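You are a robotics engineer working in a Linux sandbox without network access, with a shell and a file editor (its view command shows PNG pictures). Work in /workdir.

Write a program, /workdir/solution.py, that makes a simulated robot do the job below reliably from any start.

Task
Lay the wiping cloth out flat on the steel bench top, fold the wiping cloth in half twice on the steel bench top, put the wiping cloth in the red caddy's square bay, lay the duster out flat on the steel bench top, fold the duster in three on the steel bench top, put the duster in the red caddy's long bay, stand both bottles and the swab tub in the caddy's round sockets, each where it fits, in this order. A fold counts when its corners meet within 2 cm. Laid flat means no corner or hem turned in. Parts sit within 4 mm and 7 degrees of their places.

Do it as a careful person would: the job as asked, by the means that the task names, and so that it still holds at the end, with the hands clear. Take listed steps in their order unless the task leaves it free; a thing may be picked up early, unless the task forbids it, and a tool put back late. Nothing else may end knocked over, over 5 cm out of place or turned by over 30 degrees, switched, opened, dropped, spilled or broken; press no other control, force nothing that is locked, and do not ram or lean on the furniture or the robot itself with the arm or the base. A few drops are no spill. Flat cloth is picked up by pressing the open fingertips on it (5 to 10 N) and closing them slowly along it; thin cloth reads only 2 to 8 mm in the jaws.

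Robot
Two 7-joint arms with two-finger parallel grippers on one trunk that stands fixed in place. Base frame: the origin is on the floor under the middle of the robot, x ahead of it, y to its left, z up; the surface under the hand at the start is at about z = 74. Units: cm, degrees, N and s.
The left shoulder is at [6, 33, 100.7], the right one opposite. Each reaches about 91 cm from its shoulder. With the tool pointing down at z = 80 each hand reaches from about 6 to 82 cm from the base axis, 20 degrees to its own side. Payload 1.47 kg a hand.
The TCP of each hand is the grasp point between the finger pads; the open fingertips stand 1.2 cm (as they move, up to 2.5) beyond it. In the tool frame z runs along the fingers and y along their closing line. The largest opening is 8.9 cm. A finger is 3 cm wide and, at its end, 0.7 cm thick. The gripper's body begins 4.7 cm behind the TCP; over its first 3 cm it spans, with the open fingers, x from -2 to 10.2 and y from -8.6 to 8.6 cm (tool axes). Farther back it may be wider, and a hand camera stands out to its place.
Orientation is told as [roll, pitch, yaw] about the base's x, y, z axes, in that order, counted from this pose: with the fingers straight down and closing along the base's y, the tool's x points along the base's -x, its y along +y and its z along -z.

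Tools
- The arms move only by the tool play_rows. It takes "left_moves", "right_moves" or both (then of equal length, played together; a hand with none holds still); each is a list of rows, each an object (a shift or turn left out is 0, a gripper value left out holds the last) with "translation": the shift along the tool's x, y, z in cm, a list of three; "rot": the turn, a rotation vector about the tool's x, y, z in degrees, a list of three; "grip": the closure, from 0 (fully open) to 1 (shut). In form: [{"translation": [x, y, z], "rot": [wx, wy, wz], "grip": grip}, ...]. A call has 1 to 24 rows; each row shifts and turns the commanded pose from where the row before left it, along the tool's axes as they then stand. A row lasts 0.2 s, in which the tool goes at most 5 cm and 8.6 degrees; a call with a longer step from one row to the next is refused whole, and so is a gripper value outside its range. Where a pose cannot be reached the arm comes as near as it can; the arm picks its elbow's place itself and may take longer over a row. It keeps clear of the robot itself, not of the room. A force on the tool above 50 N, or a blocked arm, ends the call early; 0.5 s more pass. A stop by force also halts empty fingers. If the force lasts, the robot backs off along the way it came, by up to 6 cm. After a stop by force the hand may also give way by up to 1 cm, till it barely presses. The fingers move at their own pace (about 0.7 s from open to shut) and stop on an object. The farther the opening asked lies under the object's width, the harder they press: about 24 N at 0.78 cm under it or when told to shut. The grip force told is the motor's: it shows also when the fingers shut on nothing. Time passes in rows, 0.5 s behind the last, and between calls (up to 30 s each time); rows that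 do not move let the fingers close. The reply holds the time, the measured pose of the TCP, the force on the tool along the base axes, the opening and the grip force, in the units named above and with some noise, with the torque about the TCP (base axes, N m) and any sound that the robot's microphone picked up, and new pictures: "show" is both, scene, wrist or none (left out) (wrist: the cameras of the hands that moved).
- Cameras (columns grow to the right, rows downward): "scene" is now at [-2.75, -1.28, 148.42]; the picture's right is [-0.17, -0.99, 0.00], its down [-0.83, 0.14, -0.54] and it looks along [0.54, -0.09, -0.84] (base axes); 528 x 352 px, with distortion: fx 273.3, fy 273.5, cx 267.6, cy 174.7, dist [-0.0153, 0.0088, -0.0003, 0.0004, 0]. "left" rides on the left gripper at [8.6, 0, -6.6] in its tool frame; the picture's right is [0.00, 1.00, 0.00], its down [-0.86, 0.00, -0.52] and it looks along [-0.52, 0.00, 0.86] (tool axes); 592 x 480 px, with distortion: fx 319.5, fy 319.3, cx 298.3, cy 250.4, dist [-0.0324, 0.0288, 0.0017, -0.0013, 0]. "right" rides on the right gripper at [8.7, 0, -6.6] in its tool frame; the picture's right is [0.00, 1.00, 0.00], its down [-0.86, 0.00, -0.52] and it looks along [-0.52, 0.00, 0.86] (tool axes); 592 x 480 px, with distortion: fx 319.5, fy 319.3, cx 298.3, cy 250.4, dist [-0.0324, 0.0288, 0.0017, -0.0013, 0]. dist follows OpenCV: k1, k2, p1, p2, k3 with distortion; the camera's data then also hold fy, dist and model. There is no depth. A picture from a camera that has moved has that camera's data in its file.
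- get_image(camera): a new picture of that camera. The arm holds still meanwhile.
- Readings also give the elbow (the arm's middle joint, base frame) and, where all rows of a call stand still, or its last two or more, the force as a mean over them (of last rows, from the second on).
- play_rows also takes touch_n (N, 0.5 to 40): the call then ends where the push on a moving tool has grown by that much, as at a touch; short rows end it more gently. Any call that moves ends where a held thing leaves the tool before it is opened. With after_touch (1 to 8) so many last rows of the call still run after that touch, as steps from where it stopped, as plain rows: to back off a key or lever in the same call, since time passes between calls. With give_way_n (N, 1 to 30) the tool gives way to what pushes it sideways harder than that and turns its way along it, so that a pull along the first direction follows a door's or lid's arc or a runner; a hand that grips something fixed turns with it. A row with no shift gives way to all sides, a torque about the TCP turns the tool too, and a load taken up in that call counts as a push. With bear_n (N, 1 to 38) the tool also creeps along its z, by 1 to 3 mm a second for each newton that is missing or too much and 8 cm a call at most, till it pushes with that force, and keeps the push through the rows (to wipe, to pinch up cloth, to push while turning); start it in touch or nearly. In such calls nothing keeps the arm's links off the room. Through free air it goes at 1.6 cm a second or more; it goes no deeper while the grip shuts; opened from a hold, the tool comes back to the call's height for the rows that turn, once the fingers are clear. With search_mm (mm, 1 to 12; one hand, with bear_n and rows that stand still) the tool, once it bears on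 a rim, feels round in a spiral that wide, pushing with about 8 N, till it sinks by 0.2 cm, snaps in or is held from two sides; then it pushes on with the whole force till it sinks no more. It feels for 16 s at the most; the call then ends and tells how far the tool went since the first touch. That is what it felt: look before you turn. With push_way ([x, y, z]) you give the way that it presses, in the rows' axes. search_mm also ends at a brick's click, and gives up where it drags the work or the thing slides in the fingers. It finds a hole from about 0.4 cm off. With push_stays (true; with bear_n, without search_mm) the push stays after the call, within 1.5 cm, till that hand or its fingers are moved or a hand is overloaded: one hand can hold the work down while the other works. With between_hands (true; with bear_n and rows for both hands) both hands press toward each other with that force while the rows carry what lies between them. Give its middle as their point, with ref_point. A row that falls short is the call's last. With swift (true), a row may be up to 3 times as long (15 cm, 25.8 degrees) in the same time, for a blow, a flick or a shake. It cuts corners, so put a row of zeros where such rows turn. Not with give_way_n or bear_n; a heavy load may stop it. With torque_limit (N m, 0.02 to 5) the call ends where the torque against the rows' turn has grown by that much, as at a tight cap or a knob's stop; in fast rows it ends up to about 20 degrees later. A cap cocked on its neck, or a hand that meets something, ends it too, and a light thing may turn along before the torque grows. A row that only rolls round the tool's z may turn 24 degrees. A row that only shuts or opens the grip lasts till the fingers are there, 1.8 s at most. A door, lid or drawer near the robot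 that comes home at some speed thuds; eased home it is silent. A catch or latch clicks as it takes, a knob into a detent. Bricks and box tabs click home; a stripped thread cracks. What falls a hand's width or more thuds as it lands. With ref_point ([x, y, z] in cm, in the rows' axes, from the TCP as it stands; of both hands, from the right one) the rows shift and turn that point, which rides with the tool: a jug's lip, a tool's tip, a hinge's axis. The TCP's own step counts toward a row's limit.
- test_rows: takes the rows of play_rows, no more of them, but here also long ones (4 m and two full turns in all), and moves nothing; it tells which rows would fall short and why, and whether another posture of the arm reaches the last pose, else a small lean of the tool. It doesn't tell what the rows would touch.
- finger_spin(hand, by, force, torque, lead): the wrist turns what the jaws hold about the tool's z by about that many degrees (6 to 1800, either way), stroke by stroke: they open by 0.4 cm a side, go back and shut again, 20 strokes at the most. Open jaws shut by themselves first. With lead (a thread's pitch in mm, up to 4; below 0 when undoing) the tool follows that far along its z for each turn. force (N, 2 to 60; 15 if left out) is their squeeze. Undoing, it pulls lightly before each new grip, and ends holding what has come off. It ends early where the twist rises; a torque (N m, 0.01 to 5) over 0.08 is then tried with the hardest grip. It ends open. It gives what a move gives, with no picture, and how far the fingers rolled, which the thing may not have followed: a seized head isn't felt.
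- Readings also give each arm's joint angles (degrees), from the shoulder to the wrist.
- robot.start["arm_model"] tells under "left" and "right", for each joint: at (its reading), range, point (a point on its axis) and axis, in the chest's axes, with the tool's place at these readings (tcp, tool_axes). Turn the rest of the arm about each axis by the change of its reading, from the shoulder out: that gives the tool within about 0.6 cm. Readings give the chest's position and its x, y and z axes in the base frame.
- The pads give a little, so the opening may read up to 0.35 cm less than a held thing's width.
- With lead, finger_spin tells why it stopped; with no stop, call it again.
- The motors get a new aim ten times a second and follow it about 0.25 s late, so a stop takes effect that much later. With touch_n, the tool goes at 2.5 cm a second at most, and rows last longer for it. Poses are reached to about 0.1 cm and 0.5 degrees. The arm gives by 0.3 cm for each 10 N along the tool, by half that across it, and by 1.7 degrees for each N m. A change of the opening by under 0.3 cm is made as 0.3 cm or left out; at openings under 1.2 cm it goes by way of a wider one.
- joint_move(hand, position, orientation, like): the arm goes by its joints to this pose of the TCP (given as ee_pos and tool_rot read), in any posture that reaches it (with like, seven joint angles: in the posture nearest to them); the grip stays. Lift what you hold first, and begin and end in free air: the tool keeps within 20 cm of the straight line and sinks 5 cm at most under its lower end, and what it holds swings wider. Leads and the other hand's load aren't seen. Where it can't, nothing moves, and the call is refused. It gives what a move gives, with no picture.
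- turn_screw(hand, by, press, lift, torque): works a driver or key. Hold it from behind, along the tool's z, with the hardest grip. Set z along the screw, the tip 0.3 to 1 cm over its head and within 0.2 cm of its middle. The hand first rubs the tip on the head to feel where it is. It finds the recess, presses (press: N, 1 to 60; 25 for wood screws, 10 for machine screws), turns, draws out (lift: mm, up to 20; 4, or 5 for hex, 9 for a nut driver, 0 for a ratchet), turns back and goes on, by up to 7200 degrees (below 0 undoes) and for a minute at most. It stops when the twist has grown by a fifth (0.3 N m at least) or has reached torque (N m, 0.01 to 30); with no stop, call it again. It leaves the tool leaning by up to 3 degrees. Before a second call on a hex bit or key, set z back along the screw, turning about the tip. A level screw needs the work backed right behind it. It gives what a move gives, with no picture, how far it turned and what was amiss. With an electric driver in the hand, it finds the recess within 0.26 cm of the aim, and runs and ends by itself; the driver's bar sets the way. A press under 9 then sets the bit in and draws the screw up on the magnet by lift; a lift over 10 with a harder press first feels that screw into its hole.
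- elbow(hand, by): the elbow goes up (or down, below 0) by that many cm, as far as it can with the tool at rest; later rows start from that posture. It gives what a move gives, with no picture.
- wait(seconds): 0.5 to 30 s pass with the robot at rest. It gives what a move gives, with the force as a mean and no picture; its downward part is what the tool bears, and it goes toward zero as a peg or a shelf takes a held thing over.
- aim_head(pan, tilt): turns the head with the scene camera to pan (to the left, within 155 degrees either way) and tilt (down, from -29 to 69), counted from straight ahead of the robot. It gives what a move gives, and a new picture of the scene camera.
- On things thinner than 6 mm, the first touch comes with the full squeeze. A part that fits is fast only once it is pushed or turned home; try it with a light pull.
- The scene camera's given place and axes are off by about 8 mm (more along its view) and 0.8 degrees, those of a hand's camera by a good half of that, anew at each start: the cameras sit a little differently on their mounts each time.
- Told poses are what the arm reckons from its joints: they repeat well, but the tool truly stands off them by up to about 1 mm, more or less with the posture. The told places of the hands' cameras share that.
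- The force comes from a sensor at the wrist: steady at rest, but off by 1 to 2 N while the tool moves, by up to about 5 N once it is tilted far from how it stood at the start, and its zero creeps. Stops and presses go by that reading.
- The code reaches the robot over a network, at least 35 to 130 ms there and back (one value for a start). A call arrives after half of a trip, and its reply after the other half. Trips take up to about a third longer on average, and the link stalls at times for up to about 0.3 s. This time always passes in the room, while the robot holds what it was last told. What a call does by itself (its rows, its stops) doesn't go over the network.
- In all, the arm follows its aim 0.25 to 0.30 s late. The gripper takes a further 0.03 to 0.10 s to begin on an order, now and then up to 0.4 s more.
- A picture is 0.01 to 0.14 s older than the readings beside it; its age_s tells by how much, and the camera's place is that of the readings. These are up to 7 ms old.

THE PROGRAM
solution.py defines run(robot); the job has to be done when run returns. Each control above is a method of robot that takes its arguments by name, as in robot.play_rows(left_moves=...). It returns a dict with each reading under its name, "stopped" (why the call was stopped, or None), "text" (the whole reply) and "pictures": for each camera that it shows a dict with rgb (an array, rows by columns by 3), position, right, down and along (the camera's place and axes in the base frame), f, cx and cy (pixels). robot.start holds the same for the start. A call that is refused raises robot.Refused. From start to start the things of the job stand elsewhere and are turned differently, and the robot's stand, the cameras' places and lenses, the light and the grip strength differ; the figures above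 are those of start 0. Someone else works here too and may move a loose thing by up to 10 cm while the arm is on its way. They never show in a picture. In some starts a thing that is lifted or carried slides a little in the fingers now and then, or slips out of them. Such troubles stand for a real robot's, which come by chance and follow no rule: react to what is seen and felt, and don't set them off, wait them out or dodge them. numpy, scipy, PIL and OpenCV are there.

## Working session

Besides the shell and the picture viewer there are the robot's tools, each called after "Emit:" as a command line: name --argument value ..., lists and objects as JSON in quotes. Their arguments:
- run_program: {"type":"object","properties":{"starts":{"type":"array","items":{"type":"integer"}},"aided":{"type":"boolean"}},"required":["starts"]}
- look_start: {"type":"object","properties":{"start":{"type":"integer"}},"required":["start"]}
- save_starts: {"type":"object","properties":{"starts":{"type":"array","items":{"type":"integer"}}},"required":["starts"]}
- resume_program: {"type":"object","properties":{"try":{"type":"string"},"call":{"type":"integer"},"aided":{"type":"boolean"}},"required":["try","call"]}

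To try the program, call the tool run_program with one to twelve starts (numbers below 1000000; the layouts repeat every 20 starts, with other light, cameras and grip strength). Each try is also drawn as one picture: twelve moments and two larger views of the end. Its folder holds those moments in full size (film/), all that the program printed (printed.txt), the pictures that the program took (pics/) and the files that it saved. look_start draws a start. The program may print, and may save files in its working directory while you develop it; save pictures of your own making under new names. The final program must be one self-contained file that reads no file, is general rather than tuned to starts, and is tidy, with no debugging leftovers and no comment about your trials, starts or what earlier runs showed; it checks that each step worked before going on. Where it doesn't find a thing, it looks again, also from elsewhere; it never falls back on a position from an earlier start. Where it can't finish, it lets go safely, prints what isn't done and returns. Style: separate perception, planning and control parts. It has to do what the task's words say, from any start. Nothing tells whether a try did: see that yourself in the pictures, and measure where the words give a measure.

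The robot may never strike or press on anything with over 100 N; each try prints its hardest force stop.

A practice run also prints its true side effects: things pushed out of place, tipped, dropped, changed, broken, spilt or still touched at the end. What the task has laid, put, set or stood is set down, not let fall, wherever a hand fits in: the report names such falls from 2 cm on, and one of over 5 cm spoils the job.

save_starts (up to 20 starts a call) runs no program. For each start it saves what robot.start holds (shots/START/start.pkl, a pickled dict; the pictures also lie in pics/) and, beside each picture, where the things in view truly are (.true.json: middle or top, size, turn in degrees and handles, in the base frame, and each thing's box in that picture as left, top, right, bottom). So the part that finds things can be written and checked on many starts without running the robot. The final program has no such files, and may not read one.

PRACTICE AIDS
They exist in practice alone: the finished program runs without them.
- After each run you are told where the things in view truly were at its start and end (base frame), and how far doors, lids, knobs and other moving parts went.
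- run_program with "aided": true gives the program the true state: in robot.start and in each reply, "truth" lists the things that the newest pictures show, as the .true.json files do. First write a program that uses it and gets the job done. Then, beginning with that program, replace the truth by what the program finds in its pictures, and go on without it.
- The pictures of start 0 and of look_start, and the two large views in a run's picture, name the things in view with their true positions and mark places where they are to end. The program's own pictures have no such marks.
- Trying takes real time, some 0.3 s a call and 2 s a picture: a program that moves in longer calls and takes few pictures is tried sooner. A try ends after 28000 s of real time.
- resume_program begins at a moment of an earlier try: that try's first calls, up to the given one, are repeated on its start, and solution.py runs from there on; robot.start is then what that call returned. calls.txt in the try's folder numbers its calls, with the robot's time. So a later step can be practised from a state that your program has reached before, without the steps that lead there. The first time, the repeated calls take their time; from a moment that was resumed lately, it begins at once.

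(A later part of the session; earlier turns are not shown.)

```bash
cd /workdir && cat src/h_arms.py src/i_place.py
```

```text
# ================================================================ control

TIME_ALLOWED = 3000.0
SMALL_TURN = 30.0


class Arms:
    """Moves the two hands and takes pictures."""

    def __init__(self, robot):
        self.robot = robot
        self.readings = dict(robot.start)
        self.mounts = {}
        self.lane = (-41.0, 48.0)
        self.deadline = self.readings["time"] + TIME_ALLOWED

    def call(self, tool, **arguments):
        if self.readings["time"] > self.deadline:
            raise OutOfTime("the job takes too long")
        try:
            reply = getattr(self.robot, tool)(**arguments)
        except self.robot.Refused as refusal:
            raise Trouble(f"{tool} was refused: {refusal}") from refusal
        self.readings.update(reply)
        return reply

    def look(self, camera):
        picture = self.call("get_image", camera=camera)["pictures"][camera]
        return View(picture, camera, self.mounts.get(camera, np.zeros(6)))

    def opening(self, hand):
        return self.readings[hand + "_grip_width"]

    def force(self, hand):
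        return np.array(self.readings[hand + "_wrist_force"], float)

    def pose(self, hand):
        tcp = np.array(self.readings[hand + "_ee_pos"], float)
        turn = Rotation.from_euler("xyz", self.readings[hand + "_tool_rot"], degrees=True)
        along = turn.apply([0, 0, -1])
        lean = unit(along[:2]) * math.degrees(math.acos(min(1.0, -along[2])))
        level = Rotation.from_rotvec([-lean[1], lean[0], 0], degrees=True) * turn
        roll = self.readings[hand + "_joint angles"][6] * (1 if hand == "left" else -1)
        return Pose(tcp + FINGERTIP * along, wrap(heading(level.apply([1, 0, 0])), middle_yaw(hand, tcp) + roll), lean)

    def poses(self, hands=HANDS):
        return {hand: self.pose(hand) for hand in hands}

    def play(self, rows, **options):
        return self.call("play_rows", **{hand + "_moves": moves for hand, moves in rows.items()}, **options)

    def rows(self, hand, path):
        rows, last = [], self.pose(hand)
        for pose in path:
            rows.append({"translation": (last.axes.T @ (pose.tcp - last.tcp)).tolist(),
                         "rot": Rotation.from_matrix(last.axes.T @ pose.axes).as_rotvec(degrees=True).tolist()})
            if pose.gap is not None:
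                rows[-1]["grip"] = closure(pose.gap)
            last = pose
        return rows

    def follow(self, waypoints, step=4.2, turn=7.5, **options):
        """Move through waypoints (hand -> Pose) on straight lines. Returns why it was stopped, or None."""
        last, path = self.poses(waypoints[0]), []
        for goal in waypoints:
            goal = {hand: within_reach(hand, pose) for hand, pose in goal.items()}
            count = max(math.ceil(max(apart(goal[hand].tcp, last[hand].tcp) / step, 1,
                                      math.hypot(goal[hand].yaw - last[hand].yaw,
                                                 apart(goal[hand].lean, last[hand].lean)) / turn)) for hand in goal)
            path += [{hand: last[hand].blend(goal[hand], (k + 1) / count) for hand in goal} for k in range(count)]
            last = goal
        for first in range(0, len(path), 24):
            part = path[first:first + 24]
            stopped = self.play({hand: self.rows(hand, [row[hand] for row in part]) for hand in last},
                                **options)["stopped"]
            if stopped:
                return stopped
            if any(apart(self.pose(hand).tip, pose.tip) > 1.5 for hand, pose in part[-1].items()):
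                return "a hand fell short"
        return None

    def move(self, *waypoints, **options):
        stopped = self.follow(waypoints, **options)
        if stopped:
            raise Trouble(stopped)

    def elbow_out(self, hand):
        """How far the elbow stands sideways off the line from the shoulder to the hand."""
        shoulder = SHOULDERS[hand][:2]
        return abs(across(unit(self.pose(hand).xy - shoulder)) @ (self.readings[hand + "_elbow"][:2] - shoulder))

    def spin(self, yaws):
        """Turn hands on the spot by their joints, which also sets their elbows upright."""
        for hand, yaw in yaws.items():
            pose = self.pose(hand)
            if abs(yaw - pose.yaw) > SMALL_TURN or self.elbow_out(hand) > 9:
                pose = pose.but(yaw=yaw)
                turn = Rotation.from_matrix(pose.axes @ np.diag([-1.0, 1.0, -1.0])).as_euler("xyz", degrees=True)
                self.call("joint_move", hand=hand, position=pose.tcp.tolist(), orientation=turn.tolist(),
                          like=upright_posture(hand, pose))

    def travel(self, goals):
        """Take hands up, over and down to their goals, keeping them off each other."""
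        goals = {hand: within_reach(hand, pose) for hand, pose in goals.items()}
        if any(self.pose(hand).tip[2] < TRAVEL_HEIGHT - 1 for hand in goals):
            self.move({hand: pose.raised_to(max(pose.tip[2], TRAVEL_HEIGHT)) for hand, pose in self.poses(goals).items()})
        over = {hand: pose.raised_to(max(pose.tip[2], TRAVEL_HEIGHT)) for hand, pose in goals.items()}
        yaws = {hand: pose.yaw for hand, pose in goals.items()}
        turned = {hand: self.pose(hand).but(yaw=yaw) for hand, yaw in yaws.items()}
        unturned = {hand: pose.but(yaw=self.pose(hand).yaw) for hand, pose in over.items()}
        if not self._may_spin(turned) or not self._free([turned, over]):
            there = self._free([unturned, over]) and all(wrist_strain(*item) < 165 for item in unturned.items())
            self.move(unturned if there else {hand: aside(hand, pose) for hand, pose in self.poses().items()})
        self.spin(yaws)
        self.move(over, goals)

    def _may_spin(self, turned):
        now = self.poses()
        spinning = [hand for hand, pose in turned.items() if abs(pose.yaw - now[hand].yaw) > SMALL_TURN]
        return not spinning or (apart(now["left"].xy, now["right"].xy) > 25 and all(
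            self.lane[0] < now[hand].xy[1] < self.lane[1] and wrist_strain(hand, turned[hand]) < 165 for hand in spinning))

    def _free(self, waypoints):
        last = self.poses()
        for goal in waypoints:
            goal = {**last, **goal}
            for share in np.linspace(0.1, 1, 10):
                if hands_room({hand: last[hand].blend(goal[hand], share) for hand in HANDS}) < 0.5:
                    return False
            last = goal
        return True

    def open(self, hands, gap):
        self.play({hand: [{"grip": closure(gap)}] * 2 for hand in hands})

    def rise(self, hands, by=8.0):
        self.follow([{hand: pose.moved(up=by) for hand, pose in self.poses(hands).items()}], step=2.5)

    def _onto_cloth(self, poses, top):
        self.follow([{hand: pose.raised_to(top + 0.4 - fingers_short(pose.gap or 0) + 0.025 * apart(pose.lean, 0))
                      for hand, pose in poses.items()}], step=3)

    def _bear(self, force, *phases):
        """Press on cloth. In each phase the fingers go through some openings while the hands shift evenly.

        The robot stops when cloth leaves the opening fingers; the remaining rows are then played on."""
        rows = {hand: [{}] * 3 for hand in phases[0]}
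        for phase in phases:
            for hand, (gaps, shift) in phase.items():
                step = (self.pose(hand).axes.T @ at(np.divide(shift, len(gaps)), 0)).tolist()
                rows[hand] += [{"grip": closure(gap), "translation": step} for gap in gaps]
        for _ in range(3):
            stopped = self.play({hand: moves + [{}] * 2 for hand, moves in rows.items()}, bear_n=force)["stopped"]
            row = re.search(r"row (\d+).*left the tool", stopped or "")
            if not row:
                break
            rows = {hand: moves[int(row[1]) - 1:] for hand, moves in rows.items()}

    def pinch(self, grips, force, top=TABLE + 0.2, shifts=None, slack=0.0):
        """Press the open fingertips on cloth and shut them along it. Tells whether every hand holds some."""
        self._onto_cloth(grips, top)
        self._bear(force, {hand: (np.linspace(pose.gap, 0, 7)[1:], (shifts or {}).get(hand, (0, 0)))
                           for hand, pose in grips.items()})
        for _ in range(3):
            before = {hand: self.opening(hand) for hand in grips}
            if max(before.values()) < 0.35:
                break
            self.play({hand: [{"grip": 1.0}] * 3 for hand in grips}, bear_n=3.0)
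            if all(before[hand] - self.opening(hand) < 0.05 for hand in grips):
                break
        poses = self.poses(grips)
        middle = np.mean([pose.xy for pose in poses.values()], axis=0)
        self.follow([{hand: pose.moved(slack * unit(middle - pose.xy), up=1.5) for hand, pose in poses.items()}], step=0.8)
        return self.hold_cloth(grips)

    def lift_hem(self, grips, out, nip, top=TABLE + 0.2):
        """Pin cloth with the inner fingertips and turn its edge up between the fingers. Tells whether every hand holds it."""
        self._onto_cloth(grips, top)
        self.play({hand: [{}] * 6 for hand in grips}, bear_n=nip.force)
        self.play({hand: self.rows(hand, hem_turning(self.pose(hand), out, nip)) + [{}] * 2 for hand in grips})
        self.rise(grips, 1.5)
        return self.hold_cloth(grips)

    def squeeze(self, hand):
        """Shut a hand on cloth that stands up between its fingers. Returns the opening."""
        self.play({hand: [{"grip": closure(gap)} for gap in np.linspace(self.opening(hand), 0, 6)[1:]] + [{}] * 3})
        return self.opening(hand)

    def hold_cloth(self, hands):
        return all(self.opening(hand) > 0.04 for hand in hands)

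    def smooth(self, poses, strokes, force=7.0, tilt=1.2):
        """Hold cloth down with one finger of each hand and stroke it outward with the other by opening the hands.

        The hands first draw the cloth between them straight; they `tilt` so that the holding finger presses harder."""
        def phase(begin, end, count):
            return {hand: (np.linspace(begin[hand], end[hand], count + 1)[1:], stroke.way * (end[hand] - begin[hand]) / 2)
                    for hand, stroke in strokes.items()}

        self._onto_cloth({hand: pose.but(lean=pose.lean + tilt * strokes[hand].way) for hand, pose in poses.items()},
                         TABLE + 0.1)
        middle = np.mean([pose.xy for pose in poses.values()], axis=0)
        shut, wide = {hand: pose.gap for hand, pose in poses.items()}, {hand: strokes[hand].gap for hand in poses}
        draw = {hand: ([shut[hand]] * 3, 0.6 * unit(pose.xy - middle)) for hand, pose in poses.items()}
        on_tip = {hand: apart(stroke.start, stroke.corner) + shut[hand] / 2 - CRIMP_MARGIN if stroke.crimps else stroke.gap
                  for hand, stroke in strokes.items()}
        self._bear(force, draw, phase(shut, on_tip, 8))
        if any(stroke.crimps for stroke in strokes.values()):
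            arched = {hand: on_tip[hand] - 3.6 * stroke.crimps for hand, stroke in strokes.items()}
            self._bear(force, phase(on_tip, arched, 6), phase(arched, arched, 2), phase(arched, wide, 8))
        self.rise(poses, 6.0)

    def unpinch(self, hands, gap, force=5.0, top=TABLE):
        """Let go by opening the fingers while they press on the cloth, which draws out the pinched ridge."""
        self._onto_cloth(self.poses(hands), top)
        self._bear(force, dict.fromkeys(hands, (np.linspace(0, gap, 7)[1:], (0, 0))))
        self.rise(hands)

    def unpinch_tips(self, outward):
        """Let go of pinched tips. The inner fingers draw the cloth back from them, so that they can't tip over
        and tuck under, and then take out the slack."""
        self._onto_cloth(self.poses(outward), max(max(self.pose(hand).tip[2] for hand in outward) - 1.5, TABLE + 0.1))
        self._bear(5.0, *({hand: (gaps, shift * way) for hand, way in outward.items()}
                          for gaps, shift in ((np.linspace(0, 4.0, 7)[1:], -2.0), ([4.0] * 3, -2.0), ([4.0] * 6, 6.3))))
        self.rise(outward)

    def sweep_free(self, hands, shift):
        """Let go of a pinched ridge and brush it over."""
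        self.open(hands, 3.0)
        self.follow([{hand: pose.moved(shift, up=-0.2) for hand, pose in self.poses(hands).items()}], step=1.0)
        self.rise(hands)

    def let_go(self, hands, gap):
        """Let go by opening the fingers where they are."""
        self.open(hands, gap)
        self.rise(hands)

    def feel_down(self, hand, z, force=3.0):
        """Lower a hand until it touches something, to z at the lowest. Returns the height of its tip."""
        self.follow([{hand: self.pose(hand).raised_to(z)}], step=0.3, touch_n=force)
        return self.pose(hand).tip[2]

    def slide(self, hand, grip, shift, force=4.0, top=TABLE + 0.5):
        """Press on a cloth and push it along."""
        self._onto_cloth({hand: grip}, top)
        self._bear(force, {hand: ([grip.gap] * min(19, math.ceil(apart(shift, 0) / 1.5) + 1), shift)})
        self.rise([hand])

    def empty_hands(self):
        """Lower whatever the hands hold until it rests, and let go of it."""
        holding = [hand for hand in HANDS if self.hold_cloth([hand]) and self.readings[hand + "_finger_force"] > 8]
        if len(holding) == 2:
            self.follow([{hand: pose.raised_to(TABLE + 4) for hand, pose in self.poses().items()}], step=0.5, touch_n=4.0)
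        for hand in holding:
            self.feel_down(hand, TABLE + 1.0, 4.0)
            self.open([hand], min(self.opening(hand) + 3.0, WIDEST))
        self.follow([{hand: pose.raised_to(max(pose.tip[2], TRAVEL_HEIGHT)) for hand, pose in self.poses().items()}], step=2.5)

    def tauten(self, longest):
        """Draw the hands apart until the cloth between them is straight, or else to `longest`. Returns their distance."""
        line = unit(self.pose("left").xy - self.pose("right").xy)

        def span():
            return apart(self.pose("left").xy, self.pose("right").xy)

        def tension():
            return float((self.force("right") - self.force("left"))[:2] @ line) / 2

        def widen(by, **options):
            self.follow([{hand: self.pose(hand).moved(line * way * by / 2) for hand, way in zip(HANDS, (1, -1))}],
                        **options)

        slack = tension()
        for _ in range(6):
            if span() > longest - 0.3 or not self.hold_cloth(HANDS):
                break
            widen(min(9.0, longest - span()), step=0.2, touch_n=2.2)
            if tension() - slack > 0.6:
                widen(-0.2)
                break
        return span()


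def closure(gap):
    return float(np.clip(1 - gap / WIDEST, 0, 1))


# ================================================================ the job

class Workplace:
    """Knows the bench, the caddy, where the containers stand and the free part of the bench top."""

    def __init__(self, arms):
        self.arms = arms
        self.bench = self.caddy = self.centre = None
        self.containers = {}

    def survey(self):
        """Find the bench and the caddy, and set the hands' cameras right by views of the caddy from several sides."""
        arms = self.arms
        out_of_sight = {"left": np.array([32.0, 45.0, 106.0]), "right": np.array([35.0, -40.0, 106.0])}
        arms.move({hand: Pose(tip, middle_yaw(hand, tip) + np.clip(arms.pose(hand).yaw - middle_yaw(hand, tip), -150, 150))
                   for hand, tip in out_of_sight.items()})
        scene, rough, bench = self.overview()
        arms.lane = (bench.right + 5, bench.left - 3)
        views = []
        for shift, yaw, height, lean in (((0, 4), 70, 36, 0), ((8, 0), 180, 28, 0), ((12, 0), 180, 34, 25),
                                         ((0, 4), 180, 36, 0), ((0, 2), 290, 36, 0)):
            arms.travel({"right": Pose(at(rough.middle + shift, TABLE + height), yaw, np.array([lean, 0.0]), WIDEST)})
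            views.append(arms.look("right"))
        arms.travel({"right": Pose(at([32, rough.middle[1] - 5], TABLE + 34), 180)})
        for yaw in (180, 270):
            arms.travel({"left": Pose(at(rough.middle + [2, 30], TABLE + 34), yaw, np.array([0.0, -20.0]), WIDEST)})
            views.append(arms.look("left"))
        self.caddy, mounts = fit_caddy(views, rough, HANDS)
        arms.mounts.update({**mounts, **fit_mount(scene, self.caddy)})
        dx, dy = self.caddy.middle - rough.middle
        self.bench = Bench(bench.near + dx, bench.far + dx, bench.right + dy, bench.left + dy)
        self.centre = work_centre(self.bench, self.caddy)
        for container in CONTAINERS:
            seen = list(filter(None, (find_standing(view, container, self.bench) for view in views)))
            agreed = [one.foot for one, other in itertools.permutations(seen, 2) if one.agrees(other)]
            if agreed:
                self.containers[container] = np.median(agreed, axis=0)

    def overview(self):
        """A view from the head, and the caddy and the bench roughly as it shows them."""
        for aim in (None, (-12, 57), (-25, 52), (0, 50), (-12, 64)):
            if aim:
                self.arms.call("aim_head", pan=aim[0], tilt=aim[1])
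            scene = self.arms.look("scene")
            rough = rough_caddy(scene)
            if rough is not None:
                with contextlib.suppress(Trouble):
                    return scene, rough, find_bench(scene, rough)
        raise Trouble("the caddy and the bench are not in view")

    def rest(self, hand):
        """Where a hand waits."""
        y = max(self.centre[1] + 30, 38) if hand == "left" else min(self.centre[1] - 32, -25)
        return Pose(at([36, y], TABLE + 24), 180 if hand == "right" else 270, gap=WIDEST)

    def search(self, container):
        """Look from one place after another until two views agree on how a container stands or lies."""
        sightings = []
        for shift, lean in (((14, 8), 28), ((14, -8), 28), ((14, 22), 28), ((24, 8), 40), ((24, -8), 40), ((2, 0), 10),
                            ((4, 16), 10), ((4, 32), 10), ((20, 30), 35), ((4, -14), 10)):
            pose = Pose(at(self.caddy.middle + shift, TABLE + 30), 180, np.array([lean, 0.0]), WIDEST)
            self.arms.travel({"left": self.rest("left"), "right": pose})
            view = self.arms.look("right")
            new = list(filter(None, (find(view, container, self.bench) for find in (find_standing, find_lying))))
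            for sighting in new:
                if any(map(sighting.agrees, sightings)):
                    return sighting
            sightings += new
        raise Trouble(f"the {container.name} is not found")

    def free_spots(self):
        """Places near the middle of the bench top with nothing about them."""
        scene = self.arms.look("scene")
        spots = [self.centre + [dx, dy] for dy in (-10, -2, 6) for dx in (4, -4, 12)]
        return [spot for spot in spots if not shows_cloth(scene, spot, 9) and self.caddy.gap(spot)[0] > 10
                and all(apart(spot, other) > 13 for other in self.containers.values())]

    def caddy_has_moved(self):
        return caddy_has_moved(self.arms.look("scene"), self.caddy)

    def look_at_caddy(self):
        """Find the caddy anew, as it may have been moved."""
        for height, yaw in ((42, 180), (48, 150), (48, 210)):
            self.arms.travel({"left": self.rest("left"), "right": view_pose("right", self.caddy.middle, yaw, height)})
            view = self.arms.look("right")
            for guess in (self.caddy, rough_caddy(view)):
                if guess is not None:
                    with contextlib.suppress(Trouble):
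                        self.caddy = fit_caddy([view], replace(guess, half=self.caddy.half))[0]
                        return
        raise Trouble("the caddy is not in view")

    def socket(self, container):
        """The middle of the floor of a container's socket: by its rim from close by, or else by the caddy's outline."""
        for _ in range(2):
            near = self.caddy.place(container.socket)
            self.arms.travel({"left": self.rest("left"), "right": Pose(at(near - [4, 0], TRAVEL_HEIGHT), 180, gap=WIDEST)})
            view = self.arms.look("right")
            seen = find_socket(view, container, near, 0.8)
            if seen is not None and apart(seen, near) < 0.6 and not caddy_has_moved(view, self.caddy):
                return at(seen, CADDY_FLOOR)
            self.look_at_caddy()
        return at(self.caddy.place(container.socket), CADDY_FLOOR)
```

```bash
cd /workdir && cat src/d_cloth.py src/f_plan.py; cat dev/hooks.py; cat dev/n3.py; cat dev/build.sh
```

```text
@dataclass
class Tip:
    """A point that stands out of a cloth's outline. `quality` tells how much it looks like a bare corner."""
    place: np.ndarray
    inward: np.ndarray
    index: int
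    quality: float


@dataclass
class Patch:
    """A cloth as seen from above. The outline runs anticlockwise in even steps."""
    outline: np.ndarray
    area: float
    middle: np.ndarray
    whole: bool
    grid: Grid
    inside: np.ndarray
    creases: np.ndarray
    view: View

    def roughness(self, places):
        """The share of these places that shows a hem, fold or wrinkle."""
        return float(np.mean(self.grid.read(self.creases, places) > 0.09))

    def inner_places(self, depth):
        """Places on the cloth at least so far from its outline, or as far as there are any."""
        return self.grid.places(np.argwhere(self.inside > min(depth, 0.8 * self.inside.max()))[:, ::-1])

    def box(self):
        """Middle, direction of the longer side, length and width of the tightest rectangle."""
        middle, size, turn = cv2.minAreaRect(self.outline.astype(np.float32))
        return np.array(middle), toward(turn if size[0] > size[1] else turn + 90), max(size), min(size)


OUTLINE_STEP = 0.15


def find_patch(view, colour, area, height=0.2):
    """The largest patch of a colour over an area (a Bench), or None."""
    grid = Grid(np.array([area.near, area.right]) - 4, np.array([area.far, area.left]) + 4, OUTLINE_STEP)
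    mask, clear, shade = view.from_above([view.coloured(colour), view.clear, np.log(view.bright + 10)],
                                         grid, TABLE + height)
    mask = (cv2.GaussianBlur(mask, (0, 0), 0.8) > 0.5).astype(np.uint8)
    contours = cv2.findContours(cv2.morphologyEx(mask, cv2.MORPH_CLOSE, disc(2)),
                                cv2.RETR_EXTERNAL, cv2.CHAIN_APPROX_NONE)[0]
    contour = max(contours, key=cv2.contourArea, default=None)
    if contour is None or cv2.contourArea(contour) * grid.cell ** 2 < 45:
        return None
    inside = cv2.drawContours(np.zeros_like(mask), [contour], 0, 1, -1)
    depth = cv2.distanceTransform(inside, cv2.DIST_L2, 3)
    outline = even_outline(grid.places(contour[:, 0]))
    shade = cv2.GaussianBlur(shade, (0, 0), 1.3)
    creases = np.hypot(*np.gradient(shade)) / grid.cell * 0.5 * (depth > 4)
    return Patch(outline=outline, area=float(cv2.contourArea(outline.astype(np.float32))),
                 middle=grid.places(np.argwhere(inside).mean(0)[::-1]),
                 whole=bool(clear[cv2.dilate(inside, disc(2)) > 0].min() > 0.5),
                 grid=grid, inside=depth * grid.cell, creases=creases, view=view)


def even_outline(points):
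    """A closed line through the middles of a patch's outer cells, moved out onto its border and evenly spaced."""
    if cv2.contourArea(points.astype(np.float32), oriented=True) < 0:
        points = points[::-1]
    points = (np.roll(points, 1, 0) + 2 * points + np.roll(points, -1, 0)) / 4
    along = np.roll(points, -2, 0) - np.roll(points, 2, 0)
    points = points + 0.45 * OUTLINE_STEP * along[:, ::-1] * [1, -1] / np.maximum(np.hypot(*along.T), 1e-6)[:, None]
    return resampled(points)


def resampled(points, count=None):
    """Evenly spaced points on a closed line: so many, or else OUTLINE_STEP apart."""
    closed = np.vstack([points, points[:1]])
    length = np.concatenate([[0], np.cumsum(np.hypot(*np.diff(closed, axis=0).T))])
    stops = np.linspace(0, length[-1], count or round(length[-1] / OUTLINE_STEP), endpoint=False)
    return np.column_stack([np.interp(stops, length, closed[:, i]) for i in (0, 1)])


def fit_line(points):
    """A point on the best line, its direction from the first point to the last, and the points' scatter."""
    middle = points.mean(0)
    _, spread, axes = np.linalg.svd(points - middle, full_matrices=False)
    return middle, axes[0] * np.sign(axes[0] @ (points[-1] - points[0]) + 1e-9), spread[1] / math.sqrt(len(points))


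def crossing(first, second):
    (p, u), (q, v) = first[:2], second[:2]
    slant = across(u) @ v
    return p + u * (across(q - p) @ v) / slant if abs(slant) > 0.05 else (p + q) / 2


def find_tips(patch):
    """The points that stand out of the outline, best first."""
    line, count = patch.outline, len(patch.outline)
    reach = round(2.2 / OUTLINE_STEP)
    before, after = np.roll(line, reach, 0) - line, np.roll(line, -reach, 0) - line
    opening = np.degrees(np.arctan2(after[:, 0] * before[:, 1] - after[:, 1] * before[:, 0],
                                    (after * before).sum(1))) % 360
    tips = []
    for i in np.argsort(opening):
        if opening[i] > 150:
            break
        if opening[i] > opening[np.arange(i - reach, i + reach + 1) % count].min():
            continue
        arms = [fit_line(line[(i + way * np.arange(4, 27)) % count]) for way in (1, -1)]
        inward = unit(after[i] / apart(after[i], 0) + before[i] / apart(before[i], 0))
        angle = math.degrees(math.acos(np.clip(arms[0][1] @ arms[1][1], -1, 1)))
        blunt = apart(crossing(*arms), line[i])
        fan = np.array([line[i] + r * toward(heading(inward) + a) for r in np.arange(1.2, 5.5, 0.3)
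                        for a in np.linspace(-0.35, 0.35, 9) * min(angle, 100)])
        corner_like = math.exp(-((angle - 88) / 28) ** 2 - (blunt / 0.9) ** 2 - ((arms[0][2] + arms[1][2]) / 0.22) ** 2)
        quality = corner_like * (1 - 0.6 * min(1.0, 2.5 * patch.roughness(fan))) + 0.002 * (150 - opening[i])
        tips.append(Tip(line[i], inward, int(i), quality))
    return sorted(tips, key=lambda tip: -tip.quality)


@dataclass
class Quad:
    """Four straight sides fitted to an outline; the corners run anticlockwise."""
    corners: np.ndarray
    dents: np.ndarray
    waviness: float

    @property
    def sides(self):
        return np.hypot(*(np.roll(self.corners, -1, 0) - self.corners).T)

    @property
    def middle(self):
        return self.corners.mean(0)

    @property
    def skew(self):
        return abs(apart(self.corners[0], self.corners[2]) - apart(self.corners[1], self.corners[3]))


def fit_quad(patch):
    """The patch as a quadrangle, or None. `dents` tells how far the cloth falls short of each corner."""
    middle, along, length, width = patch.box()
    if patch.area < 0.75 * length * width:
        return None
    corners = middle + (np.array([[1, 1], [-1, 1], [-1, -1], [1, -1]]) * [length / 2, width / 2]) @ [along, across(along)]
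    for band in (3.0, 1.2):
        lines, waviness = [], 0.0
        for a, b in zip(corners, np.roll(corners, -1, 0)):
            share = (patch.outline - a) @ (b - a) / apart(a, b) ** 2
            near = np.abs((patch.outline - a) @ across(unit(b - a))) < band
            points = patch.outline[near & (share > 0.17) & (share < 0.83)]
            if len(points) < 0.4 * apart(a, b) / OUTLINE_STEP:
                return None
            lines.append(fit_line(points))
            waviness = max(waviness, np.abs((points - lines[-1][0]) @ across(lines[-1][1])).max())
        corners = np.array([crossing(lines[k - 1], lines[k]) for k in range(4)])
    dents = np.array([max(0.0, ((patch.outline - corner) @ unit(corners.mean(0) - corner)).min()) for corner in corners])
    return Quad(corners, dents, float(waviness))


def hem_lengths(patch, quad):
    """The distances from tip to tip. A corner that is tucked under shortens one of them, however sharp it looks."""
    tips = np.array([patch.outline[np.argmax(patch.outline @ (corner - quad.middle))] for corner in quad.corners])
    return np.hypot(*(np.roll(tips, -1, 0) - tips).T)


def quad_tips(patch, quad):
    """The tips of a cloth that lies almost open."""
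    tips = []
    for k, (corner, dent) in enumerate(zip(quad.corners, quad.dents)):
        arms = [unit(quad.corners[(k + way) % 4] - corner) for way in (1, -1)]
        inward = unit(arms[0] + arms[1])
        place = corner + max(dent - 0.2, 0) * inward
        fan = [place + r * toward(heading(inward) + a) for r in np.arange(1.2, 5.5, 0.3) for a in range(-30, 31, 10)]
        quality = math.exp(-dent / 2.5 - 4 * abs(arms[0] @ arms[1])) * (1 - 0.6 * min(1.0, 2.5 * patch.roughness(fan)))
        tips.append(Tip(place, inward, int(np.hypot(*(patch.outline - place).T).argmin()), quality))
    return tips


def lies_as_seen(patch, view, colour, spot):
    """Whether a close view of a spot agrees with the patch."""
    along = np.roll(patch.outline, -6, 0) - np.roll(patch.outline, 6, 0)
    inward = along[:, ::-1] * [-1, 1] / np.maximum(np.hypot(*along.T), 1e-6)[:, None]
    near = np.hypot(*(patch.outline - spot).T) < 12
    mask, agreed = view.coloured(colour), []
    for depth in (1.9, -2.2):
        places = (patch.outline + depth * inward)[near]
        places = places[(patch.grid.read(patch.inside, places) > 0.8) == (depth > 0)]
        points = np.column_stack([places, np.full(len(places), TABLE + 0.3)])
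        agreed += list(((view.read(mask, points) > 0) == (depth > 0))[view.read(view.clear, points)])
    return len(agreed) < 20 or np.mean(agreed) > 0.8


# ================================================================ planning

SHOULDERS = {"left": np.array([6.0, 33.0, 100.7]), "right": np.array([6.0, -33.0, 100.7])}
UPPER_ARM, FOREARM, WRIST_BEHIND, WRIST_ASIDE = 29.8, 35.1, 24.7, 7.6
NEAREST = 22.5
FINGERTIP = 2.45
WIDEST = 8.9
TRAVEL_HEIGHT = TABLE + 16.0


@dataclass
class Pose:
    """A hand: the point between its shut fingertips, its turn about the vertical, the way its fingers
    swing out of the vertical (a level vector in degrees), and its opening (None keeps it)."""
    tip: np.ndarray
    yaw: float
    lean: np.ndarray = field(default_factory=lambda: np.zeros(2))
    gap: float = None

    @property
    def axes(self):
        tilt = Rotation.from_rotvec([self.lean[1], -self.lean[0], 0], degrees=True)
        return (tilt * Rotation.from_euler("z", self.yaw, degrees=True)).as_matrix() @ np.diag([-1.0, 1.0, -1.0])

    @property
    def tcp(self):
        return self.tip - FINGERTIP * self.axes[:, 2]

    @property
    def xy(self):
        return self.tip[:2]

    def but(self, **changes):
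        return replace(self, **changes)

    def moved(self, shift=(0.0, 0.0), up=0.0):
        return self.but(tip=self.tip + at(shift, up))

    def raised_to(self, z):
        return self.but(tip=at(self.tip, z))

    def blend(self, other, share):
        return Pose(self.tip + share * (other.tip - self.tip), self.yaw + share * (other.yaw - self.yaw),
                    self.lean + share * (other.lean - self.lean), other.gap)


def fingers_short(gap):
    """How far the fingertips draw back as the hand opens."""
    return FINGERTIP - float(np.interp(gap, [0, 2.2, 4.0, 6.2, 8.9], [2.44, 2.53, 2.44, 2.08, 1.25]))


def wrist_of(hand, pose):
    along = pose.axes[:, 2]
    behind = pose.tcp - WRIST_BEHIND * along
    back = SHOULDERS[hand] - behind
    return behind + WRIST_ASIDE * unit(back - (back @ along) * along)


def too_near(hand, pose):
    return apart((pose.tcp - WRIST_BEHIND * pose.axes[:, 2])[:2], SHOULDERS[hand][:2]) < NEAREST


def in_reach(hand, pose):
    return apart(wrist_of(hand, pose), SHOULDERS[hand]) < UPPER_ARM + FOREARM - 1.5 and not too_near(hand, pose)


def within_reach(hand, pose):
    """The pose, leaning from or toward the shoulder as much as it takes to reach it."""
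    way = unit(pose.xy - SHOULDERS[hand][:2]) * (-1 if too_near(hand, pose) else 1)
    for lean in range(0, 50, 2):
        leaning = pose.but(lean=pose.lean + lean * way)
        if in_reach(hand, leaning):
            break
    return leaning


def middle_yaw(hand, place):
    """The yaw in the middle of the wrist's range."""
    return 180 + heading(np.asarray(place)[:2] - SHOULDERS[hand][:2])


def wrist_strain(hand, pose):
    return abs(pose.yaw - middle_yaw(hand, pose.tip))


def upright_posture(hand, pose):
    """Rough joint angles for a pose, with the elbow above the line from the shoulder to the hand."""
    side = 1 if hand == "left" else -1
    to_wrist = wrist_of(hand, pose) - SHOULDERS[hand]
    span = min(apart(to_wrist, 0), UPPER_ARM + FOREARM)
    rise = math.degrees(math.asin(to_wrist[2] / apart(to_wrist, 0)))
    at_shoulder = math.degrees(math.acos((UPPER_ARM ** 2 + span ** 2 - FOREARM ** 2) / (2 * UPPER_ARM * span)))
    at_elbow = math.degrees(math.acos((UPPER_ARM ** 2 + FOREARM ** 2 - span ** 2) / (2 * UPPER_ARM * FOREARM)))
    pitch, bend = 80 - rise - at_shoulder, 198 - at_elbow
    lean = pose.lean @ unit(to_wrist[:2])
    return [-side * heading(to_wrist), pitch, 0.0, bend, 0.0, 180 - pitch - bend - lean,
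            side * (pose.yaw - middle_yaw(hand, pose.tip))]


def closing_yaw(hand, place, direction):
    """The easiest yaw at which the fingers close along a direction."""
    return wrap(heading(direction) - 90, middle_yaw(hand, place), 180)


def bulk(hand, pose):
    """Spheres (x, y, z, radius) that hold a hand, its camera and its forearm."""
    half = (WIDEST if pose.gap is None else pose.gap) / 2
    own = np.array([[0, half, 1, 1.6], [0, -half, 1, 1.6], [0, half, -2, 1.8], [0, -half, -2, 1.8],
                    [0, half + 1.6, -6, 2.4], [0, -half - 1.6, -6, 2.4], [8.6, 0, -7.8, 3.2], [6, 0, -11, 3.0],
                    [0, 0, -12, 5.4], [0, 0, -16, 5.4], [0, 0, -20, 5.4], [0, 0, -25, 5.4]], float)
    own[:, :3] = pose.tcp + own[:, :3] @ pose.axes.T
    wrist = wrist_of(hand, pose)
    span = min(apart(wrist, SHOULDERS[hand]), UPPER_ARM + FOREARM)
    back = unit(SHOULDERS[hand] - wrist)
    along = (FOREARM ** 2 + span ** 2 - UPPER_ARM ** 2) / (2 * span)
    elbow = wrist + along * back + math.sqrt(max(FOREARM ** 2 - along ** 2, 0)) * unit([0, 0, 1] - back[2] * back)
    return np.vstack([own, [[*(wrist + share * (elbow - wrist)), 6.0] for share in (0, 0.2, 0.4, 0.6, 0.8)]])


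def room_between(first, second):
    """The smallest gap between two sets of spheres."""
    return float((np.linalg.norm(first[:, None, :3] - second[:, :3], axis=2) - first[:, 3:] - second[:, 3]).min())


def hands_room(poses):
    return room_between(*(bulk(hand, poses[hand]) for hand in HANDS))


def view_pose(hand, place, yaw, height):
    """A pose from which the hand's camera, `height` above the bench, has a place in the middle of its free view."""
    pose = Pose(at(place, TABLE + height - 9.0), yaw, gap=WIDEST)
    return within_reach(hand, pose.moved(-toward(yaw) * (0.33 * height - 8.6)))


def aside(hand, pose):
    """A place on the hand's own side where it can turn freely."""
    return Pose(np.array([38.0, 38.0 if hand == "left" else -20.0, max(pose.tip[2], TRAVEL_HEIGHT + 5)]), pose.yaw)


def side_by_side(middle, line, span, yaws):
    """Both hands on a line that runs from the right one to the left one; close hands lean apart."""
    lean = float(np.interp(span, [10, 20], [14, 0]))
    return {hand: Pose(middle + at(way * line * span / 2, 0), yaws[hand], -way * lean * line)
            for hand, way in zip(HANDS, (1, -1))}


# ---- dev hooks
import time as _time, pickle as _pickle, os as _os, traceback as _tb
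np.set_printoptions(precision=1, suppress=True, linewidth=200)
_LOG = open("log.txt", "w"); _T0 = _time.time(); _N = [0]; _A = [None]; _os.makedirs("dbg", exist_ok=True)
def log(*a):
    s = _A[0].readings if _A[0] else {}
    print(f"[{_N[0]}] t={s.get('time', 0):.0f} r={_time.time() - _T0:.0f}", *a, file=_LOG, flush=True)
def truth(name):
    for t in _A[0].readings.get("truth") or []:
        if t["name"] == name: return t
REAL_LIMIT = [3000]; VERBOSE = [0]
_call = Arms.call
def _logged(self, tool, **k):
    if _time.time() - _T0 > REAL_LIMIT[0] + (150 if self.deadline == math.inf else 0): log("WATCHDOG"); raise OutOfTime("watchdog")
    _before = self.readings["time"]
    _A[0] = self; rep = _call(self, tool, **k); _N[0] += 1
    for cam, pic in rep.get("pictures", {}).items(): self.last_picture = pic
    extra = [l for l in rep["text"].split("\n") if not l.startswith(("left_", "right_", "time", "chest", "head")) and "joints allow" not in l]
    extra = [l for l in extra if not l.startswith(("hardest press", "stops so far"))]
    if tool == "joint_move" and (VERBOSE[0] or np.abs(np.array(k["like"]) - rep[k["hand"] + "_joint angles"]).max() > 30): log("joint_move", k["hand"], np.array(k["like"]), np.array(rep[k["hand"] + "_joint angles"]), f"{rep['time'] - _before:.1f}s out {self.elbow_out(k['hand']):.1f}")
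    if "touch_n" in k and "as much as was asked;" in str(rep.get("stopped")): return rep
    if extra and tool not in ("get_image", "wait") and "bear_n" not in k: log("   !", " | ".join(extra)[:260])
    elif rep.get("stopped"): log("   ! stopped", rep["stopped"])
    return rep
Arms.call = _logged
def _after(cls, name, report):
    f = getattr(cls, name)
    def g(self, *a, **k):
        r = f(self, *a, **k); report(self, r, *a, **k); return r
    setattr(cls, name, g)
def _before(cls, name, report=None):
    f = getattr(cls, name)
    def g(self, *a, **k):
        log(">", name, *(report(self, *a, **k) if report else ())); return f(self, *a, **k)
    setattr(cls, name, g)
def _tinit(self, *a): Exception.__init__(self, *a); log("RAISE", type(self).__name__, *a)
Trouble.__init__ = _tinit
def state(tag, hands=HANDS):
    a = _A[0]
    log(tag, *[f"| {h[0]} tip {a.pose(h).tip} yaw {a.pose(h).yaw:.0f} F {a.force(h)} w {a.opening(h)}" for h in hands])
_after(Arms, "follow", lambda s, r, wp, *a, **k: r and "touch_n" not in k and state("   follow: " + str(r)[:60] + " goal " + str({h: (p.tip, round(p.yaw)) for h, p in wp[-1].items()}), list(wp[0])))
_after(Arms, "pinch", lambda s, r, grips, *a, **k: log("pinched", a[:1], [s.opening(h) for h in grips]))
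_after(Arms, "lift_hem", lambda s, r, grips, out, nip, *a: log("pinched", f"({nip.inset},)", [s.opening(h) for h in grips]))
_after(Arms, "tauten", lambda s, r, *a: log(f"taut {r:.1f}", s.opening("left"), s.opening("right")))
_after(Arms, "feel_down", lambda s, r, hand, z, *a: log(f"felt {r - z:.2f} over the lowest", s.opening(hand)))
def corner_errors(t, q):
    C = np.array(t["own_corners"]); return np.array([np.hypot(*(q.corners - c[:2]).T).min() for c in C]), C[:, 2] - 74
_LAST = {}
def _seen(self, p, *a, **k):
    t = truth(self.cloth.name) or {}; q = fit_quad(p)
    log("SEE", self.cloth.colour, f"area {p.area / self.cloth.side ** 2:.2f}", "open", t.get("lies_open"), "top", t.get("top_z"),
        f"sides {q.sides} dents {q.dents} wav {q.waviness:.1f} skew {q.skew:.1f}" if q else "", f"short {corner_errors(t, q)[0]} z {corner_errors(t, q)[1]} unev {unevenness(p, self.cloth):.2f} {p.view.camera[0]}" if q and t and t.get("lies_open", 0) > .6 else "")
    _pickle.dump(dict(pic=self.arms.last_picture, cam=p.view.camera, mount=self.arms.mounts.get(p.view.camera), truth=t, colour=self.cloth.colour, bench=vars(self.place.bench)), open(f"dbg/{_N[0]:04d}.pkl", "wb"))
    _LAST.update(p=p, t=t, n=_N[0]); show()
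_after(ClothWork, "see", _seen); _after(ClothWork, "see_from_right", _seen)
def show(marks=()):
    p, t = _LAST["p"], _LAST["t"]
    cv2.imwrite(f"dbg/{_LAST['n']:04d}.png", draw_patch(p, t.get("own_corners"), marks=marks, text=f"{_os.getcwd().split('start')[-1]}:{_LAST['n']} {t.get('lies_open')}"))
def _approached(self, r, grips, patch):
    show([g.xy for g in grips.values()])
    if not r: log("MOVED")
_after(ClothWork, "approach", _approached)
_after(Workplace, "survey", lambda s, r: _pickle.dump(dict(mounts=s.arms.mounts, bench=vars(s.bench), caddy=vars(s.caddy), containers={c.name: xy for c, xy in s.containers.items()}), open("dbg/survey.sv", "wb")))
_after(Workplace, "caddy_has_moved", lambda s, r: r and log("CADDY MOVED", truth("caddy")))
_after(Workplace, "search", lambda s, r, c: log("searched", c.name[:3], r, truth(c.name)))
_after(ContainerWork, "is_seated", lambda s, r, c: log("SEATED" if r else "NOT SEATED", c.name[:3]))
_fold_error = fold_error
def fold_error(quad, length, width):
    r = _fold_error(quad, length, width); judge(f"{r:.2f}", "duster" if length < 27 and length > 20 else "wiping cloth"); return r
_after(ClothWork, "is_in_bay", lambda s, r, p: log("IN BAY" if r else "NOT IN BAY", s.place.caddy.beyond(s.cloth.bay, p.outline).max(0)))
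_after(ClothWork, "lay_flat", lambda s, r: log("FLAT", s.cloth.colour, _LAST["t"] and (_LAST["t"].get("lies_open"), *corner_errors(_LAST["t"], r[1]))))
for _n in ("shake_loose", "put_down", "push", "fetch", "lay_in_bay", "nudge_into_bay"): _before(ClothWork, _n)
def _which(xy):
    t = _LAST["t"]; return int(np.hypot(*(np.array(t["own_corners"])[:, :2] - xy).T).argmin()) if t else "?"
_before(Arms, "smooth", lambda s, poses, strokes, **k: [f"{_which(k.corner)}{'C' if k.crimps else 'h' if k.gap == 8.6 else 'p'}" for k in strokes.values()])
_before(ClothWork, "spread", lambda s, plan: (plan.nip.inset, "flip" * bool(plan.flip)))
for _n in ("transfer", "put_back", "stand_up"): _before(ContainerWork, _n, lambda s, c, *a: (c.name[:3],))
_before(Arms, "empty_hands"); _before(Workplace, "look_at_caddy")
_fc = find_standing
def find_standing(view, container, bench, near=None):
    r = _fc(view, container, bench, near); t = truth(container.name)
    if _A[0] and _N[0] > 30 and np.allclose(_A[0].last_picture["position"], view.told_place):
        if r is None or t and apart(r.foot, t["centre"][:2]) > 0.4 or near is not None and apart(r.foot, near[:2]) > 0.7: log("  find", container.name[:3], r and r.foot, "expected", near, "true", t and (t["centre"], t["tilt"]))
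        _pickle.dump(dict(pic=_A[0].last_picture, cam=view.camera, mount=_A[0].mounts.get(view.camera), truth=t, name=container.name, bench=vars(bench), near=near), open(f"dbg/c{_N[0]:04d}.pk", "wb"))
    return r
def guarded(f, *a, **k):
    try: return f(*a, **k)
    except Trouble as e: pass
    except OutOfTime: raise
    except Exception: log(_tb.format_exc())
def start_number():
    import re; return int(re.search(r"start(\d+)", _os.getcwd()).group(1))
def resumed(robot, run):
    arms = Arms(robot); _A[0] = arms; place = Workplace(arms)
    d = _pickle.load(open(f"/workdir/runs/{run}_start{start_number()}/dbg/survey.sv", "rb"))
    arms.mounts.update(d["mounts"]); place.bench = b = Bench(**d["bench"]); place.caddy = Caddy(**d["caddy"])
    arms.lane = (b.right + 5, b.left - 3); place.centre = work_centre(b, place.caddy)
    return arms, place
whole_job = run
def run(robot):
    global _T0; _T0 = _time.time()
    try: guarded(main, robot)
    except OutOfTime: pass
    log("END")
def judge(tag, name):
    t = truth(name)
    if not t: return log("JUDGE", tag)
    C = np.array(t["own_corners"]); D = np.linalg.norm(C[:, None] - C[None], axis=2)
    if name == "duster":
        k = 0 if D[0, 1] > D[0, 3] else 1; C = np.roll(C, -k, 0); u = unit((C[1] - C[0] + C[2] - C[3])[:2]); v = across(u)
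        log("JUDGE", tag, f"len {D[k, (k + 1) % 4]:.1f} {D[(k + 2) % 4, (k + 3) % 4]:.1f} across", np.abs([(C[3] - C[0])[:2] @ v, (C[2] - C[1])[:2] @ v]), "along", np.array([(C[3] - C[0])[:2] @ u, (C[2] - C[1])[:2] @ u]), "z", C[:, 2] - 74)
    else: log("JUDGE", tag, "pairs", np.array([D[0, 1], D[2, 3], D[0, 3], D[1, 2], D[0, 2], D[1, 3]]), "z", C[:, 2] - 74)
REAL_LIMIT[0] = 2500
def main(robot):
    whole_job(robot)
#!/bin/bash
cd /workdir; cat src/*.py dev/draw.py dev/hooks.py dev/$1.py > solution.py; python3 -m py_compile solution.py
```

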